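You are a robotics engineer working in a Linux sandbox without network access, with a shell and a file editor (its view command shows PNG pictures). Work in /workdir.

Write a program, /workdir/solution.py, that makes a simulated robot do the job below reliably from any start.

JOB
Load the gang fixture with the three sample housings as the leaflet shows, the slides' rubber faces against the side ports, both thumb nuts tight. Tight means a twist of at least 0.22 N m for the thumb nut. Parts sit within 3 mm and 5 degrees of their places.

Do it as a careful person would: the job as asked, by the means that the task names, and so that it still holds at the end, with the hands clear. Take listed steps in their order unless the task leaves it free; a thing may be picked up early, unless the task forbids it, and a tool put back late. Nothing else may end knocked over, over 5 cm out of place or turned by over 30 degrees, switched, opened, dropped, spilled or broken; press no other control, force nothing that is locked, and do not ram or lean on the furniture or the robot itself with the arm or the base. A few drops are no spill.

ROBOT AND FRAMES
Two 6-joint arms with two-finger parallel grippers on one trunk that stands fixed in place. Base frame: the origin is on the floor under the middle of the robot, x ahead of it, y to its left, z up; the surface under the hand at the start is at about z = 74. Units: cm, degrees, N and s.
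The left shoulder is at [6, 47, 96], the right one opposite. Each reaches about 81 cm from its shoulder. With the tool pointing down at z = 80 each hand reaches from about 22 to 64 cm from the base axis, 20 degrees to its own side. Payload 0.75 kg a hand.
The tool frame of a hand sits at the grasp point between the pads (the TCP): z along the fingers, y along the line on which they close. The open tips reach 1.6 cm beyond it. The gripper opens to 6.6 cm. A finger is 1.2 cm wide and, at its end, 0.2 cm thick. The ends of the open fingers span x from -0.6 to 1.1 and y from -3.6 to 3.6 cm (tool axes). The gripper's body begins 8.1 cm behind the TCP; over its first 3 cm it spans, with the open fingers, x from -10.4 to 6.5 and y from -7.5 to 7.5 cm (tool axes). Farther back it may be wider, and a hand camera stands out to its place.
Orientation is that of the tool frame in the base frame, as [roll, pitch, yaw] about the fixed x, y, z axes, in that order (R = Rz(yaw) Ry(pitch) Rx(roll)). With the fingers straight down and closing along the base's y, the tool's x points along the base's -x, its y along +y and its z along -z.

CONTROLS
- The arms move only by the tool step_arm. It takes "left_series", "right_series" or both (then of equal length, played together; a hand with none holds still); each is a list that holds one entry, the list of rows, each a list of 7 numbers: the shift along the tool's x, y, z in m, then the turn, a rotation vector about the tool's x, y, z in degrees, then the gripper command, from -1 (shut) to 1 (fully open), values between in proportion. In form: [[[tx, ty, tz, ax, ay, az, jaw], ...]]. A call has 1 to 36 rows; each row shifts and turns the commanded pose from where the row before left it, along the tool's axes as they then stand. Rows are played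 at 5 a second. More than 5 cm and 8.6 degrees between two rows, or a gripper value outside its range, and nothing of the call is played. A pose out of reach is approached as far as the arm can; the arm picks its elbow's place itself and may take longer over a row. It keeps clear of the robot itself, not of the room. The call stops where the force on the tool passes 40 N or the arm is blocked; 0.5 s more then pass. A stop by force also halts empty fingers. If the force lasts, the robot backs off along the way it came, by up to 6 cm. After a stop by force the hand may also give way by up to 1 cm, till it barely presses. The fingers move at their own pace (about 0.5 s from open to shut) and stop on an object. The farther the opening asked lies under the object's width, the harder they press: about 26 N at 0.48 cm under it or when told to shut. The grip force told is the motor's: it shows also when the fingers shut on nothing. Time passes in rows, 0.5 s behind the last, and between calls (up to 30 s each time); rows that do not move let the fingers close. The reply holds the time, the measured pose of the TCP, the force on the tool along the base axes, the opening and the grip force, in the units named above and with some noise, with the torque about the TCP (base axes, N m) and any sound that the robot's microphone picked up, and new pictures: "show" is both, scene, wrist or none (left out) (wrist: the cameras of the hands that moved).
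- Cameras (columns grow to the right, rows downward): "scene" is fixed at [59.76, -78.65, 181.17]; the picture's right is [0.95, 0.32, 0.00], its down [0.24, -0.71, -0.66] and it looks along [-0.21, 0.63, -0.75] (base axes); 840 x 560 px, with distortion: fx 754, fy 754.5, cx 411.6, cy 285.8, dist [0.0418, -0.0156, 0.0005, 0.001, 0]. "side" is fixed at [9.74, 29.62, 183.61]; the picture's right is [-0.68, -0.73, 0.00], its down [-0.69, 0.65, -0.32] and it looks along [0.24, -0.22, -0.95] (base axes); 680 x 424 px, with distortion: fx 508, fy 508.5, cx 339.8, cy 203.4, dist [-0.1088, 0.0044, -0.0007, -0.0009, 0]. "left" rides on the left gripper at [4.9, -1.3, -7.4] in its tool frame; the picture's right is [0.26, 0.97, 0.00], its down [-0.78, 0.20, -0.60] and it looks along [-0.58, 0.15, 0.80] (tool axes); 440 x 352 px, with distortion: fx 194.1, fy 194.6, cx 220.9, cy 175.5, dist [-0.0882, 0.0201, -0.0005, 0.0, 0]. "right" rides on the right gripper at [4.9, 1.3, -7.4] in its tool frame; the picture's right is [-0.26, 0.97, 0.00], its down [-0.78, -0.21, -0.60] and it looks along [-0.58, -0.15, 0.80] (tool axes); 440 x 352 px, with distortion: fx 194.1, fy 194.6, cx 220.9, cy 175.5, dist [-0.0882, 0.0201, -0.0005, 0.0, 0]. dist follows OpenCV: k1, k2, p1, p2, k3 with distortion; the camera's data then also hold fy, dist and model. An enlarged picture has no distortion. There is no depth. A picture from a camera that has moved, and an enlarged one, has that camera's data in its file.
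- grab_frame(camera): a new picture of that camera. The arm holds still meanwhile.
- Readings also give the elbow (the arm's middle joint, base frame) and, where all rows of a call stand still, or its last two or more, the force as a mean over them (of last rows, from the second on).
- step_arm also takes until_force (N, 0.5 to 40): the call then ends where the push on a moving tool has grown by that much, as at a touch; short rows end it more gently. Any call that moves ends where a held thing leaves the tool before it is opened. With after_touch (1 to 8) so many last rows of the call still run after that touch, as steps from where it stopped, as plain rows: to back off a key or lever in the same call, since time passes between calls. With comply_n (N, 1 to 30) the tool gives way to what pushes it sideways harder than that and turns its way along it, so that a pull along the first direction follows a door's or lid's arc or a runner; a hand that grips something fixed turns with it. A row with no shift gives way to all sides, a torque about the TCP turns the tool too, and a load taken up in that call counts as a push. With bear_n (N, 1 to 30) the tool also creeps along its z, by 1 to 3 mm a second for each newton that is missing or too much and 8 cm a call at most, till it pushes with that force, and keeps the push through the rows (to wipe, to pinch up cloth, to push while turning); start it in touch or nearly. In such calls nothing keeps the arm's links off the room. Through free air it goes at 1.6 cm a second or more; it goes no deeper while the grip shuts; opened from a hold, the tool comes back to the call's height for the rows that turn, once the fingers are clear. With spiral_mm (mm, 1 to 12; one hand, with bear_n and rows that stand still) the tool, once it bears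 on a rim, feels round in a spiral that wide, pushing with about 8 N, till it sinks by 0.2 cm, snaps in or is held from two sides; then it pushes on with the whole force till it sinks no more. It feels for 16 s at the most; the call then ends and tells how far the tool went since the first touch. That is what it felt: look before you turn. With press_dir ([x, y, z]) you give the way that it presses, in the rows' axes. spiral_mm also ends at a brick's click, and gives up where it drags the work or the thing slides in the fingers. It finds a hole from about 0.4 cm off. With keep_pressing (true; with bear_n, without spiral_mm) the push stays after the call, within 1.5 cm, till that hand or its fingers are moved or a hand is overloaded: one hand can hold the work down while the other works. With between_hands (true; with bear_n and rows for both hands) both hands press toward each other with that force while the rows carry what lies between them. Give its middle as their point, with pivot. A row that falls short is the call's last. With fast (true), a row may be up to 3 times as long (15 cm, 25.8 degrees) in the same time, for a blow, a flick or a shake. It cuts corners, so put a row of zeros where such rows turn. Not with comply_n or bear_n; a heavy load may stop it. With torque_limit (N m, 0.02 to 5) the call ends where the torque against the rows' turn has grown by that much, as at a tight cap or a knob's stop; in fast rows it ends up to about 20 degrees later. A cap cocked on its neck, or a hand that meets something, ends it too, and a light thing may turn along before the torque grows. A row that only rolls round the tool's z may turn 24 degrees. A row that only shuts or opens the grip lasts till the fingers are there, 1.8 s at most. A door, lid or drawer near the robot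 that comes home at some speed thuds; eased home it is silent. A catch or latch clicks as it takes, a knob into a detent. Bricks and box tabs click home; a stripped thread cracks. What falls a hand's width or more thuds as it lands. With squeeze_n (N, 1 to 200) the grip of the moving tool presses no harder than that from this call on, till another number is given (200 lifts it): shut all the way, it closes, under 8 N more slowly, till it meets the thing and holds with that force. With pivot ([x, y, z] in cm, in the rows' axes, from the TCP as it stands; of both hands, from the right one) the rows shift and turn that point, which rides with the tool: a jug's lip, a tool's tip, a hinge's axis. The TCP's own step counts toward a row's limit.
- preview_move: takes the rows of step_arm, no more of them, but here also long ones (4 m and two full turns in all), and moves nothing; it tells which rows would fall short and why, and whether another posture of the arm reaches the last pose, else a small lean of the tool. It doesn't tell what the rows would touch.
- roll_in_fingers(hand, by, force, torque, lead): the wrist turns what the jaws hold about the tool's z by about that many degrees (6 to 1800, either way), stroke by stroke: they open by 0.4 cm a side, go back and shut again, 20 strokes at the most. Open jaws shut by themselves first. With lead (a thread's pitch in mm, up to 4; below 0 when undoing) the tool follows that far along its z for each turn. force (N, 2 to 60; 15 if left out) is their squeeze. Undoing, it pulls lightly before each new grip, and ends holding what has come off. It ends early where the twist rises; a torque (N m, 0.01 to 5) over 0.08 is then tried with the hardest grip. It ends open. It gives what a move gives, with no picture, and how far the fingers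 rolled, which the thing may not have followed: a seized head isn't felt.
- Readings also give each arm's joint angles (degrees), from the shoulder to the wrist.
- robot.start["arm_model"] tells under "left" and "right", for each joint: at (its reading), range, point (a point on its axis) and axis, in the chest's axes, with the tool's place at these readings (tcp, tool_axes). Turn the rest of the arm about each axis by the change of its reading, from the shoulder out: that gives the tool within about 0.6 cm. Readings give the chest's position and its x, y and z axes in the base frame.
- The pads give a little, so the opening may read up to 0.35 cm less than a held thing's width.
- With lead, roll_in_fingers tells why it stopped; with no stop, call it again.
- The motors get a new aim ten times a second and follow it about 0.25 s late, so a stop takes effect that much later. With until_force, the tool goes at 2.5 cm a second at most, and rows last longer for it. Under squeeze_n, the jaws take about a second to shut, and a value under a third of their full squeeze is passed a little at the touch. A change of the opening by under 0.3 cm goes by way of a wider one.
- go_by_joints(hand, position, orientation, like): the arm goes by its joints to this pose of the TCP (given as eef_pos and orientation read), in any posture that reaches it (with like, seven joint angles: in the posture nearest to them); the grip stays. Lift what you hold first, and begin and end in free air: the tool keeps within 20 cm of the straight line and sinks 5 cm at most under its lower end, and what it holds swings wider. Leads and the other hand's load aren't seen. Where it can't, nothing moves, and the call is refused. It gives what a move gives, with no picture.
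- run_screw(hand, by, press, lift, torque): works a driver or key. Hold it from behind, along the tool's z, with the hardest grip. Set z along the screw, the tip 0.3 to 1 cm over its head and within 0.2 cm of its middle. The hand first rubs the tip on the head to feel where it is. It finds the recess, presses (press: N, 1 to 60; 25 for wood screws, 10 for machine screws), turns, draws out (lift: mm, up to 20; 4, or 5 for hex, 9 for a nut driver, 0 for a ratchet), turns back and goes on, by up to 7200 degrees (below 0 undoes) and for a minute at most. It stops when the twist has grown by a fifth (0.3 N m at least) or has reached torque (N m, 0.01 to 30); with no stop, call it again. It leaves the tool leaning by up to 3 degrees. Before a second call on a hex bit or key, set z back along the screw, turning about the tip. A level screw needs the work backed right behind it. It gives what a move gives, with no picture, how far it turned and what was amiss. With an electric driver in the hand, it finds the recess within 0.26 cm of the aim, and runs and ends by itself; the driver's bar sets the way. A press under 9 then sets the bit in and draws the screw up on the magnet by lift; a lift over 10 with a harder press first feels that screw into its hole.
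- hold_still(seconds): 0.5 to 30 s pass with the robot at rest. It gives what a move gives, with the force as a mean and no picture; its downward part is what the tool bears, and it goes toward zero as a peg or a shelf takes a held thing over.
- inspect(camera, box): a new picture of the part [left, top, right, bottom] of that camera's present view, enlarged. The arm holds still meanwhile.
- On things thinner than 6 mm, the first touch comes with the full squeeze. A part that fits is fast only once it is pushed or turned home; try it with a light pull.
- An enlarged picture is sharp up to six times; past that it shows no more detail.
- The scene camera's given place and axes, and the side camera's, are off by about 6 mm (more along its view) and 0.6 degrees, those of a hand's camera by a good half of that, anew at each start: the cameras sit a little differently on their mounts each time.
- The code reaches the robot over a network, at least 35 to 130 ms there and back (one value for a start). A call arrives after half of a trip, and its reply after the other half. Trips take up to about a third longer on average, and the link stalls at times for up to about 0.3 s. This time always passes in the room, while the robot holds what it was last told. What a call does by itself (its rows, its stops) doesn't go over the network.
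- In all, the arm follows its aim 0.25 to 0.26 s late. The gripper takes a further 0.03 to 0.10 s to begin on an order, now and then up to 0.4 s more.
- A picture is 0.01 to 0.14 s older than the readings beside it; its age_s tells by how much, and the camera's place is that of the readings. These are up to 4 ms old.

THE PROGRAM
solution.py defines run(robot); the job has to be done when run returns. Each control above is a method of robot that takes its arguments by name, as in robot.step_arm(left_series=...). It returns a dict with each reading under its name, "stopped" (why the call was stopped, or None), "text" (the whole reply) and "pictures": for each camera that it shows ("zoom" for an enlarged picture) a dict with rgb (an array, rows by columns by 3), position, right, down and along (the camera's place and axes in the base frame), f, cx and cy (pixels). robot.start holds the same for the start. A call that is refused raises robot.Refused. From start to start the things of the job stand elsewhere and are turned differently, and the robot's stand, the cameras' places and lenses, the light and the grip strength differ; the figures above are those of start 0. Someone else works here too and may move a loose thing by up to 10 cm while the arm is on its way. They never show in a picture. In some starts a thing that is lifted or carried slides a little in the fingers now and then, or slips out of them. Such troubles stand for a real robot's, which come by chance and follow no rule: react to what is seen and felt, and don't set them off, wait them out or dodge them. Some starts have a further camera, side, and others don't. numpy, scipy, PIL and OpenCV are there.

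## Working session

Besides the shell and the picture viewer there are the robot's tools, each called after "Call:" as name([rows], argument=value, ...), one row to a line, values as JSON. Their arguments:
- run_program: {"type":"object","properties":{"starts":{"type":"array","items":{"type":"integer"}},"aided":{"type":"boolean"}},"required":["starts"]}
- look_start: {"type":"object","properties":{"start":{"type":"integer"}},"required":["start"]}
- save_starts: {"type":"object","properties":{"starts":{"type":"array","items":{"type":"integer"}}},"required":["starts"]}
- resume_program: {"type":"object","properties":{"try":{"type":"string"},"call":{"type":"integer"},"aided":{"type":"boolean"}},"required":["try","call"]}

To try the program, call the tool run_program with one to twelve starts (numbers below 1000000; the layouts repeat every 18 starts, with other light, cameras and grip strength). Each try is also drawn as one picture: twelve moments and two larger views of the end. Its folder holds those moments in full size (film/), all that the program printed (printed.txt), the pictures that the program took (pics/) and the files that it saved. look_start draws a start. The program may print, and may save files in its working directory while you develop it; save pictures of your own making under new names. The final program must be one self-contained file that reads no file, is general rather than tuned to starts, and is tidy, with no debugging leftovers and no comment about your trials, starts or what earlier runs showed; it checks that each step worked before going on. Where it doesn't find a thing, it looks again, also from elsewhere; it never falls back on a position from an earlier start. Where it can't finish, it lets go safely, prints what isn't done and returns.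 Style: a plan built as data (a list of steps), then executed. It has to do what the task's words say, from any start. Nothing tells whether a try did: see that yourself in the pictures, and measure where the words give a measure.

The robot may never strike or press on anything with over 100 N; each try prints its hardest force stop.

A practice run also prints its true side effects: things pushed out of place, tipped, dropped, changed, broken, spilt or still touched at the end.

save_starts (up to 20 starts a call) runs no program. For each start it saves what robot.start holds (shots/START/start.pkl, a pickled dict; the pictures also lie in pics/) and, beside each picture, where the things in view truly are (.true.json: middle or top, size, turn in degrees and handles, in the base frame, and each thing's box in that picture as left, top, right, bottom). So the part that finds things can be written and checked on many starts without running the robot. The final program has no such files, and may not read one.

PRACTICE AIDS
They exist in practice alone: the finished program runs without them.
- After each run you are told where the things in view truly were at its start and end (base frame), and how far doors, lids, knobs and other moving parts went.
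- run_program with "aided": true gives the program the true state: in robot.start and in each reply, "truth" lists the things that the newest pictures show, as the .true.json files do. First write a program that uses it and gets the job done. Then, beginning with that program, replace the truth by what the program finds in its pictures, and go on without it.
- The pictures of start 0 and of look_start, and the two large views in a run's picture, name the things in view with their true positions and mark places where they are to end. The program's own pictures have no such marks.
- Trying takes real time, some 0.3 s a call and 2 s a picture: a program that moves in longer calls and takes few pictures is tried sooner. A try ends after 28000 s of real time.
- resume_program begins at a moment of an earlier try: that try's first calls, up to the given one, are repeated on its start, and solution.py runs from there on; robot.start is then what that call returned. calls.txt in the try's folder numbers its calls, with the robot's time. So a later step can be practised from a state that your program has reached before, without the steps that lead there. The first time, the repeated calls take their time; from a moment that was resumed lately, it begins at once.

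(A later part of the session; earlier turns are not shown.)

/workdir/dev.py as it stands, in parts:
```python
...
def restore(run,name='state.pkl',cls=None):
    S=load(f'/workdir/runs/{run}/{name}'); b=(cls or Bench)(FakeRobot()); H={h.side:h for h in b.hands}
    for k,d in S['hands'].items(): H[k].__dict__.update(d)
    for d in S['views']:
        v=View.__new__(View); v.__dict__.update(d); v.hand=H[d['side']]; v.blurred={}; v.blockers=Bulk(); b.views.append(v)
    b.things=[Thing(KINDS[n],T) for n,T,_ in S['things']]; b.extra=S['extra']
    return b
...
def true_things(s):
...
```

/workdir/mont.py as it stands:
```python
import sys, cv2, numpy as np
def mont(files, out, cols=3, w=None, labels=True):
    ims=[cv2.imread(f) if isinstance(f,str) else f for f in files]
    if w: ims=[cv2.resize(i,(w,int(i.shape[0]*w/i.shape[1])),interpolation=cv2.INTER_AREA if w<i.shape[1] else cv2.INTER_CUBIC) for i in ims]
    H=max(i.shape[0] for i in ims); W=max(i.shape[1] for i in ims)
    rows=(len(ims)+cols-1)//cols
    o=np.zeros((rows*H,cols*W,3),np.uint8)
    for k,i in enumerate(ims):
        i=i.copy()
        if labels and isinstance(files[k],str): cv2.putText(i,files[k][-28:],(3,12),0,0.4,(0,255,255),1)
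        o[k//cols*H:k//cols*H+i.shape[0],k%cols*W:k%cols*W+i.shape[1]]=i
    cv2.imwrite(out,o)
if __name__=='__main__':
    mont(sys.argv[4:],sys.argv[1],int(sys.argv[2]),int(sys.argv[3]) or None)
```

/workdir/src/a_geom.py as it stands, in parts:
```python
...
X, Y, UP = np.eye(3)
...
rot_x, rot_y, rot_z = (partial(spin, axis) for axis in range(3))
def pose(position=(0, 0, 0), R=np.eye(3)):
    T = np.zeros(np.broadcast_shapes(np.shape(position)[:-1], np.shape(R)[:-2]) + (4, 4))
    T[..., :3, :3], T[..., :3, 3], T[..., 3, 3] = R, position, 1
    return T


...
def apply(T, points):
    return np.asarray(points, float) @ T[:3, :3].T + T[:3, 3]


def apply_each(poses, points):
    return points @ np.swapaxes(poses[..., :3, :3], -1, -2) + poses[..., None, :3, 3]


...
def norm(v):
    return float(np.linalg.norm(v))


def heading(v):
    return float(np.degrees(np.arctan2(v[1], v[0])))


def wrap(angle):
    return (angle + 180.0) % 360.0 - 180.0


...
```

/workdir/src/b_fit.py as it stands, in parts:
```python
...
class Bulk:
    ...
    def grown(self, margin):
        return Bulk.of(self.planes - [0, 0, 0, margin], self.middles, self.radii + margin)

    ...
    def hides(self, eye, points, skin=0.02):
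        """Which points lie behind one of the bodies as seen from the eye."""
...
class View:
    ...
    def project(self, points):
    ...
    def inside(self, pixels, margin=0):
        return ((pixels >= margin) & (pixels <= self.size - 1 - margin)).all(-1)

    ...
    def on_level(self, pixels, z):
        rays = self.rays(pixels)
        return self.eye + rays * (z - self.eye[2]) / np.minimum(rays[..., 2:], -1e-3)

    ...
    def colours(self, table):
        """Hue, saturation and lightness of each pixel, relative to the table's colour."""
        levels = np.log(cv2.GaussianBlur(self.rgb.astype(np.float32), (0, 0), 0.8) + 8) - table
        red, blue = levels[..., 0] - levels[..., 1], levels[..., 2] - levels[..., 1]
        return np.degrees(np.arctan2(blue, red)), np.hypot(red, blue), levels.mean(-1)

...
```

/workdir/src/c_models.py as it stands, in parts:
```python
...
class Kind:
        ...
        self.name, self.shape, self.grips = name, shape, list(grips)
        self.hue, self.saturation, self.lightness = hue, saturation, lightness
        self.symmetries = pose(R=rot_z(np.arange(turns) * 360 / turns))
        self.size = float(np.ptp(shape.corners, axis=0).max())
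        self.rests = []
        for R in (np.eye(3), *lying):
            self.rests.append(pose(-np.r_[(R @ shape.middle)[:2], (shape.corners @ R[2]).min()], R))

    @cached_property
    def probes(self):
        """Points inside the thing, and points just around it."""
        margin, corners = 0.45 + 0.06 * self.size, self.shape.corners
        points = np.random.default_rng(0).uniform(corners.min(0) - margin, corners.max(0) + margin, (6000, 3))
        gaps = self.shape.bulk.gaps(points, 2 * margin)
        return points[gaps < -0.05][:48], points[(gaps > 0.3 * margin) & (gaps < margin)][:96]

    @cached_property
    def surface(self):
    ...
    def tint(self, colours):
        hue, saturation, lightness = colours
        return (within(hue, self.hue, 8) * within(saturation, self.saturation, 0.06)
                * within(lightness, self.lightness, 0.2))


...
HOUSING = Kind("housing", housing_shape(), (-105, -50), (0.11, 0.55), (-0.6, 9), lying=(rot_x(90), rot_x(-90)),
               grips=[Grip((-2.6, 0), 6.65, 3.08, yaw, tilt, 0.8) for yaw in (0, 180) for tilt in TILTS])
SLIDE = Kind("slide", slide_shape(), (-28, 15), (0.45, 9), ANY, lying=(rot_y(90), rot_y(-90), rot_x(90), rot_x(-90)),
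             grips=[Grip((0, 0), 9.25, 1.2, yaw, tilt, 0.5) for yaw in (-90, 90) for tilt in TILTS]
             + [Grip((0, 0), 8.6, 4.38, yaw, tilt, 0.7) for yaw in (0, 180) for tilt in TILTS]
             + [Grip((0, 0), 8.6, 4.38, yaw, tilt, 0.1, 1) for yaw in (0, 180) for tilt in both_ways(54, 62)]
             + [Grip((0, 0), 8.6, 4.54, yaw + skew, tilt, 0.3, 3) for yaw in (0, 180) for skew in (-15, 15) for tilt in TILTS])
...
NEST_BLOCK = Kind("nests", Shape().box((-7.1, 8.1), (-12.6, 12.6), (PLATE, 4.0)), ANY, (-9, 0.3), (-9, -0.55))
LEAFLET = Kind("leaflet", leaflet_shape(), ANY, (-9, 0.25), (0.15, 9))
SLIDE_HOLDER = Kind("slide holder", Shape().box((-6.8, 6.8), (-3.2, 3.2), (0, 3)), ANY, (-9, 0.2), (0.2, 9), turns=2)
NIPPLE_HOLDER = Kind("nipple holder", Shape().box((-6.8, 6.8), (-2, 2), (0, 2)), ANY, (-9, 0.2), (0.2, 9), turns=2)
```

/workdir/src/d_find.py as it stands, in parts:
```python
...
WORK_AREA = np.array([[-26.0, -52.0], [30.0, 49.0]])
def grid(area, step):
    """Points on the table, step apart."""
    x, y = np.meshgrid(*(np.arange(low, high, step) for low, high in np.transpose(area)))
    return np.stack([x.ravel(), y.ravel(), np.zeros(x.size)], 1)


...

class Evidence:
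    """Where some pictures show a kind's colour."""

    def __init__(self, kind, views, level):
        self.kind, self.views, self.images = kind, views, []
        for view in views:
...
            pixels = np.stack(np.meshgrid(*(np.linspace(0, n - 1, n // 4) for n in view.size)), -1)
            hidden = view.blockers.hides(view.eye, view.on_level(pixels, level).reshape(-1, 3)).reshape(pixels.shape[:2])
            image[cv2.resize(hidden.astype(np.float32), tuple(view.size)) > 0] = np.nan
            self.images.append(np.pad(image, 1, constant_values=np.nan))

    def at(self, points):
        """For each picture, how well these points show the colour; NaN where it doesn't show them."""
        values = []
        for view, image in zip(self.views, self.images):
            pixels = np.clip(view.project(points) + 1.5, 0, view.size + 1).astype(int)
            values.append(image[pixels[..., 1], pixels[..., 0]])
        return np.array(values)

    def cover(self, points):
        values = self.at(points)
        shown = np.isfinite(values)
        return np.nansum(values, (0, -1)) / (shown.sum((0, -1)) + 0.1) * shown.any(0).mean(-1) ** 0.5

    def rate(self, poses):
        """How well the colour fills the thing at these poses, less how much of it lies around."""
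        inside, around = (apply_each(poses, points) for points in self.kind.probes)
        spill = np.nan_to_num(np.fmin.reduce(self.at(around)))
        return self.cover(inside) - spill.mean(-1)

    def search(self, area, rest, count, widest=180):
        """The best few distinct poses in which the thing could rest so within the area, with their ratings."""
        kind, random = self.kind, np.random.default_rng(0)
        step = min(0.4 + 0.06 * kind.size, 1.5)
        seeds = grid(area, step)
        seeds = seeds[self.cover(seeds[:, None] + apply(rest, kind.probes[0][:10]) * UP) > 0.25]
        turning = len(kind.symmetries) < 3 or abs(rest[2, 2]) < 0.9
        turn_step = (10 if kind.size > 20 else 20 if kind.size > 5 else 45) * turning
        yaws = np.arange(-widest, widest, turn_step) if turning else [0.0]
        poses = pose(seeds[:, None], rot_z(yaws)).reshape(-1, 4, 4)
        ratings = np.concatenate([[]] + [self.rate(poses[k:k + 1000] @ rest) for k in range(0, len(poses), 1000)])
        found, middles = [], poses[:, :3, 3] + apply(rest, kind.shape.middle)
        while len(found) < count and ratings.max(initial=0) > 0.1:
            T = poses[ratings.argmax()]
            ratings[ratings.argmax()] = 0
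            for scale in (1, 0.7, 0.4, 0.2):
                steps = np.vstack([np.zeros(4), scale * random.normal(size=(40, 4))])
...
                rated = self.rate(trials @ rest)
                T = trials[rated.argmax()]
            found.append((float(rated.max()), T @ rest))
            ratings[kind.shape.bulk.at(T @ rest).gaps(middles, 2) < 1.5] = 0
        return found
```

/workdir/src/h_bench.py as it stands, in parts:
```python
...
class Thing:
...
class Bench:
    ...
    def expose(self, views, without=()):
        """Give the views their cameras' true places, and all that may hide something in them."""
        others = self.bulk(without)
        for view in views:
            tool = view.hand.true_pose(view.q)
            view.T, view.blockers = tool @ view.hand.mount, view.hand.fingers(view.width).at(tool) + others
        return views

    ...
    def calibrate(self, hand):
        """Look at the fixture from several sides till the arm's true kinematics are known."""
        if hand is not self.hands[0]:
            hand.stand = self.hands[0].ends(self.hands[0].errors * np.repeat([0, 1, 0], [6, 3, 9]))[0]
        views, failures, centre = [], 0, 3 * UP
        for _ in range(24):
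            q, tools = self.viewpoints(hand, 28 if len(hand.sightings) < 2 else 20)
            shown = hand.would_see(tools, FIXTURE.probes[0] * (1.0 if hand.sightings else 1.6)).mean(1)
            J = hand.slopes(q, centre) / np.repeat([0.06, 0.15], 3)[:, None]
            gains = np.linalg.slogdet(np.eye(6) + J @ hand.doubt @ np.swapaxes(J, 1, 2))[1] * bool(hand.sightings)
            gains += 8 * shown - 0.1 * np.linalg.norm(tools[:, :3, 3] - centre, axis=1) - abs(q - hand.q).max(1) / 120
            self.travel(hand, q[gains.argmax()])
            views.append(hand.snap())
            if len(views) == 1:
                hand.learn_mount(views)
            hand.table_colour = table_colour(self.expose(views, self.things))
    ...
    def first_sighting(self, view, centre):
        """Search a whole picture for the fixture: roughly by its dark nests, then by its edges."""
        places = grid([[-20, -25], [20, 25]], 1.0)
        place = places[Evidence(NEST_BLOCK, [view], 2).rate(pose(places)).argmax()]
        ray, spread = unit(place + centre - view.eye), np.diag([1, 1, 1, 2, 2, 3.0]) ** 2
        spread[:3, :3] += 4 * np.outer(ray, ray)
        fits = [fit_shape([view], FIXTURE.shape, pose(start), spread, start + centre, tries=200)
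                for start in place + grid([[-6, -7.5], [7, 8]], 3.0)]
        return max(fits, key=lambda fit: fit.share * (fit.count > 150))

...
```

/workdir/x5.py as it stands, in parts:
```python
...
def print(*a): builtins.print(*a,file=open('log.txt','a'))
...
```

```bash
cd /workdir && python - <<'E'
s=open('src/c_models.py').read()
a=s.index("    @cached_property\n    def probes"); b=s.index("    @cached_property\n    def surface")
s=s[:a]+'''    def probes(self, rest):
        """Points inside the thing as it rests so, and points just beside it."""
        margin, corners, bulk = 0.5 + 0.05 * self.size, apply(rest, self.shape.corners), self.shape.bulk.at(rest)
        points = np.random.default_rng(0).uniform(corners.min(0) - margin * (X + Y), corners.max(0) + margin * (X + Y), (9000, 3))
        gaps = bulk.gaps(points, 2 * margin)
        beside = ~bulk.grown(0.3 * margin).hides(1000 * UP, points - 50 * UP) & (gaps < margin)
        return points[gaps < -0.05][:48], points[beside][:64]

'''+s[b:]
open('src/c_models.py','w').write(s)
s=open('src/h_bench.py').read()
s=s.replace("FIXTURE.probes[0] *","FIXTURE.probes(pose())[0] *").replace("Evidence(NEST_BLOCK, [view], 2).rate(pose(places))","Evidence(NEST_BLOCK, pose(), [view]).rate(pose(places))")
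open('src/h_bench.py','w').write(s)
s=open('src/d_find.py').read()
a=s.index("class Evidence")
s=s[:a]+'''class Evidence:
    """Where some pictures show the colour of a kind of thing that rests in a given way."""

    def __init__(self, kind, rest, views):
        self.kind, self.rest, self.views, self.images = kind, rest, views, []
        self.inside, self.beside = kind.probes(rest)
        for view in views:
            image = kind.tint(view.colours(view.hand.table_colour))
            pixels = np.stack(np.meshgrid(*(np.linspace(0, n - 1, n // 6) for n in view.size)), -1)
            ends = view.on_level(pixels, self.inside[:, 2].mean()).reshape(-1, 3)
            hidden = view.blockers.hides(view.eye, ends).reshape(pixels.shape[:2])
            image[cv2.resize(hidden.astype(np.float32), tuple(view.size)) > 0.2] = np.nan
            self.images.append(np.pad(image, 1, constant_values=np.nan))

    def at(self, points):
        """For each picture, how well these points show the colour; NaN where it doesn't show them."""
        values = []
        for view, image in zip(self.views, self.images):
            pixels = np.clip(view.project(points) + 1.5, 0, view.size + 1).astype(int)
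            values.append(image[pixels[..., 1], pixels[..., 0]])
        return np.array(values)

    def cover(self, points):
        values = self.at(points)
        counts = np.isfinite(values).sum(0)
        shares = np.nansum(values, 0) / (counts + 0.01)
        return (shares ** POWER).sum(-1) / np.sqrt((counts > 0).sum(-1) * points.shape[-2] + 0.01)

    def rate(self, places):
        """How well the colour fills the thing at these places, less how much of it lies beside."""
        spill = np.nan_to_num(np.fmin.reduce(self.at(apply_each(places, self.beside))))
        return self.cover(apply_each(places, self.inside)) - spill.mean(-1)

    def search(self, area, count, widest=180):
        """The best few distinct poses in which the thing could rest within the area, with their ratings."""
        kind, random = self.kind, np.random.default_rng(0)
        step = min(0.45 + 0.06 * kind.size, 1.5)
        seeds = grid(area, step)
        covers = self.cover(seeds[:, None] + self.inside[:10] * UP)
        seeds = seeds[covers > max(0.1, np.sort(covers)[-500:][0])]
        turning = len(kind.symmetries) < 3 or abs(self.rest[2, 2]) < 0.9
        turn_step = (10 if kind.size > 20 else 20 if kind.size > 5 else 45) * turning
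        places = pose(seeds[:, None], rot_z(np.arange(-widest, widest, turn_step) if turning else [0.0])).reshape(-1, 4, 4)
        ratings = np.concatenate([[]] + [self.rate(places[k:k + 1000]) for k in range(0, len(places), 1000)])
        found = []
        while len(found) < count and ratings.max(initial=0) > 0.1:
            first = T = places[ratings.argmax()]
            for scale in (1, 0.7, 0.4, 0.2):
                steps = np.vstack([np.zeros(4), scale * random.normal(size=(30, 4))])
                trials = T @ pose(steps[:, :3] * [0.6 * step, 0.6 * step, 0], rot_z(steps[:, 3] * turn_step / 2))
                rated = self.rate(trials)
                T = trials[rated.argmax()]
            found.append((float(rated.max()), T @ self.rest))
            for near in (first, T):
                alike = abs(places[:, :3, 0] @ near[:3, 0]) > 0.8
                ratings[alike & (np.linalg.norm(places[:, :3, 3] - near[:3, 3], axis=1) < 2.1 * step)] = 0
        return found
POWER=2
'''
open('src/d_find.py','w').write(s)
E
cat > t20.py <<'E'
from dev import *
import sys, dev
LEAF={1:(78.8,-8.7,-87),6:(78.5,10.3,-90),17:(68.1,8.7,-81),0:(73.4,15.9,-92)}
for s in map(int,sys.argv[1:]):
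    b=restore(f'016_start{s}'); TT=true_things(s); print('start',s)
    sl=[t for t in TT if t.kind is SLIDE]; H=sl[1].T.copy(); H[2,3]=0
    for k,n in ((HOUSING,3),(SLIDE,3),(LEAFLET,1),(NIPPLE_HOLDER,1)):
        if k is LEAFLET: b.things+=TT+[Thing(SLIDE_HOLDER,H)]
        t=time.time(); V=b.expose(b.views); E=Evidence(k,k.rests[0],V); t1=time.time()-t
        area=[[14,-20],[36,20]] if k is LEAFLET else [[-22,-48],[14,48]] if k is NIPPLE_HOLDER else WORK_AREA
        for dev.POWER in (1,3):
            t=time.time(); R=E.search(area,12 if n>1 else 3,30 if k is LEAFLET else 180); t2=time.time()-t; line=[]
            for x in [x for x in TT if x.kind is k]:
                d=[norm((apply(T,k.shape.middle)-x.middle)[:2])+abs(wrap(2*(heading(T[:3,0])-heading(x.T[:3,0]))))/20 for r,T in R]; i=np.argmin(d)
                line.append(f'#{i} r{R[i][0]:.2f} d{d[i]:.1f}')
            if n==1: line=[f'{r:.2f} {np.round(T[:2,3],1)} {heading(T[:3,0]):.0f}°' for r,T in R]
            print(' ',k.name,dev.POWER,f'({t1:.1f} {t2:.1f})','  '.join(line))
        if k is LEAFLET: b.things.append(Thing(k,R[0][1]))
E
python t20.py 1 9 13 & python t20.py 4 17 6 > tmp/o2; wait; cat tmp/o2
```

```text
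start 1
  housing 1 (0.8 4.2) #10 r0.90 d1.2  #1 r0.89 d1.1  #1 r0.89 d12.2
  housing 3 (0.8 3.3) #3 r0.83 d0.8  #1 r0.85 d0.2  #7 r0.65 d10.6
  slide 1 (0.6 2.3) #1 r0.58 d1.2  #4 r0.53 d2.1  #5 r0.56 d0.6
  slide 3 (0.6 1.2) #2 r0.29 d1.0  #5 r0.31 d0.7  #4 r0.27 d2.1
  leaflet 1 (0.7 1.1) 0.56 [ 17.3 -10.2] 20°  0.52 [ 20.9 -12.3] 9°  0.50 [ 16.8 -21.7] 10°
  leaflet 3 (0.7 1.1) 0.35 [ 21.4 -12.2] 10°  0.33 [ 16.8 -21.7] 10°  0.38 [ 17.2 -10.5] 21°
  nipple holder 1 (0.8 3.4) 0.84 [ -0.8 -33.3] 8°  0.76 [  2.7 -32.4] 4°  0.76 [-1.  15.8] 9°
  nipple holder 3 (0.8 3.1) 0.70 [ -0.6 -33. ] 1°  0.64 [-0.6 15.9] 3°  0.64 [ -8.1 -46.2] -69°
start 9
  housing 1 (0.6 4.7) #0 r0.97 d0.5  #1 r0.89 d1.6  #4 r0.87 d11.1
  housing 3 (0.6 3.0) #0 r0.91 d0.4  #6 r0.84 d1.2  #5 r0.58 d1.3
  slide 1 (0.6 2.0) #1 r0.62 d1.2  #4 r0.57 d0.5  #0 r0.67 d0.9
  slide 3 (0.6 1.3) #6 r0.32 d0.4  #2 r0.33 d0.7  #0 r0.35 d0.5
  leaflet 1 (0.7 1.1) 0.56 [22.3 -6. ] -31°  0.54 [27.4 -9.7] 11°  0.54 [ 21.6 -11.1] 6°
  leaflet 3 (0.7 1.0) 0.40 [ 19.5 -10.7] -6°  0.38 [ 19.3 -17.9] -8°  0.37 [ 21.6 -11.1] 6°
  nipple holder 1 (1.1 3.4) 0.81 [  1.9 -33.8] -176°  0.76 [  5.3 -33.7] -179°  0.68 [ -0.1 -37.6] 85°
  nipple holder 3 (1.1 2.8) 0.66 [  1.8 -33.4] 1°  0.58 [  4.7 -33.1] -174°  0.61 [ -0.4 -33. ] -2°
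start 13
  housing 1 (0.7 4.6) #2 r0.96 d0.7  #1 r0.92 d0.3  #8 r0.74 d2.6
  housing 3 (0.7 3.3) #7 r0.85 d0.7  #1 r0.89 d0.7  #3 r0.71 d2.6
  slide 1 (0.7 2.2) #1 r0.54 d0.6  #5 r0.48 d0.4  #2 r0.64 d0.3
  slide 3 (0.7 1.1) #11 r0.29 d0.7  #3 r0.25 d0.8  #2 r0.36 d0.3
  leaflet 1 (0.8 1.3) 0.54 [22.7 -9. ] 9°  0.53 [27.2 -7. ] 1°  0.53 [25.2 -4.8] 3°
  leaflet 3 (0.8 1.1) 0.39 [21.5 -9.3] 8°  0.37 [21.3 -2.5] 9°  0.34 [23.3 -7.3] 13°
  nipple holder 1 (0.8 3.5) 0.83 [  2.2 -33.7] -173°  0.81 [  5.2 -33.6] -179°  0.79 [ -0.9 -33. ] -6°
  nipple holder 3 (0.8 3.4) 0.72 [  2.2 -33.7] -176°  0.67 [  5.2 -33.4] -175°  0.68 [ -0.7 -33. ] -4°
start 4
  housing 1 (0.8 4.2) #0 r0.94 d0.8  #1 r0.94 d0.6  #5 r0.85 d1.1
  housing 3 (0.8 3.3) #0 r0.90 d0.6  #1 r0.80 d0.9  #5 r0.82 d1.2
  slide 1 (0.6 2.0) #1 r0.65 d0.3  #0 r0.74 d0.4  #3 r0.62 d1.5
  slide 3 (0.6 1.2) #2 r0.38 d0.3  #0 r0.50 d0.4  #1 r0.40 d1.4
  leaflet 1 (0.7 1.0) 0.58 [16.1 12. ] 8°  0.60 [16.5  7.4] -34°  0.56 [19.9 12.2] -4°
  leaflet 3 (0.7 1.2) 0.40 [17.1 20.5] -21°  0.39 [16.7  7.2] -30°  0.49 [15.4 12.6] 4°
  nipple holder 1 (0.8 3.4) 0.85 [ -2.  -32.5] -4°  0.77 [-15.2 -25.6] -84°  0.78 [-15.4 -27.7] -87°
  nipple holder 3 (0.8 3.5) 0.72 [ -1.6 -32.6] -176°  0.75 [ -4.6 -32.2] -0°  0.58 [-15.6 -27.7] -92°
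start 17
  housing 1 (0.7 4.2) #1 r0.85 d1.2  #0 r0.91 d0.6  #3 r0.83 d2.1
  housing 3 (0.7 3.0) #2 r0.74 d0.3  #0 r0.78 d0.7  #11 r0.68 d2.0
  slide 1 (0.7 1.9) #11 r0.57 d0.3  #1 r0.54 d0.5  #2 r0.49 d0.8
  slide 3 (0.7 1.3) #1 r0.28 d1.0  #3 r0.29 d0.8  #2 r0.22 d0.2
  leaflet 1 (0.7 1.1) 0.59 [20.5 -6.3] -31°  0.56 [19.7 -9.2] -31°  0.56 [17.5  0.4] 13°
  leaflet 3 (0.7 1.1) 0.39 [16.4  1.3] 10°  0.36 [12.4  8.6] 21°  0.38 [20.3 -6.4] -31°
  nipple holder 1 (0.8 3.8) 0.88 [  2.  -33.7] 4°  0.70 [-13.3 -31. ] -42°  0.71 [ -9.5 -33.8] -102°
  nipple holder 3 (0.8 3.8) 0.76 [  1.9 -33.7] 4°  0.57 [ -9.5 -34.7] -103°  0.59 [ -1.7 -37.5] -98°
start 6
  housing 1 (0.7 4.8) #0 r0.95 d0.9  #4 r0.80 d1.5  #7 r0.75 d2.5
  housing 3 (0.7 4.0) #0 r0.96 d0.2  #1 r0.78 d1.9  #3 r0.70 d1.8
  slide 1 (0.7 2.4) #0 r0.64 d0.7  #2 r0.63 d0.6  #1 r0.60 d0.4
  slide 3 (0.7 1.3) #0 r0.43 d0.7  #2 r0.43 d0.7  #1 r0.39 d0.6
  leaflet 1 (0.7 1.1) 0.56 [ 24.1 -12.1] 12°  0.49 [17.8 -4.8] -28°  0.51 [ 17.4 -16.4] -34°
  leaflet 3 (0.7 1.2) 0.44 [ 20.6 -10.4] -2°  0.38 [ 23.1 -11. ] 8°  0.36 [ 21.8 -20.9] 2°
  nipple holder 1 (1.0 3.7) 0.88 [  2.  -33.7] -174°  0.79 [  5.  -33.1] -174°  0.79 [ -0.6 -33.4] 1°
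  nipple holder 3 (1.0 2.6) 0.75 [  1.9 -33.7] -175°  0.66 [  5.  -33.2] -176°  0.66 [ -0.8 -33.5] 7°
```

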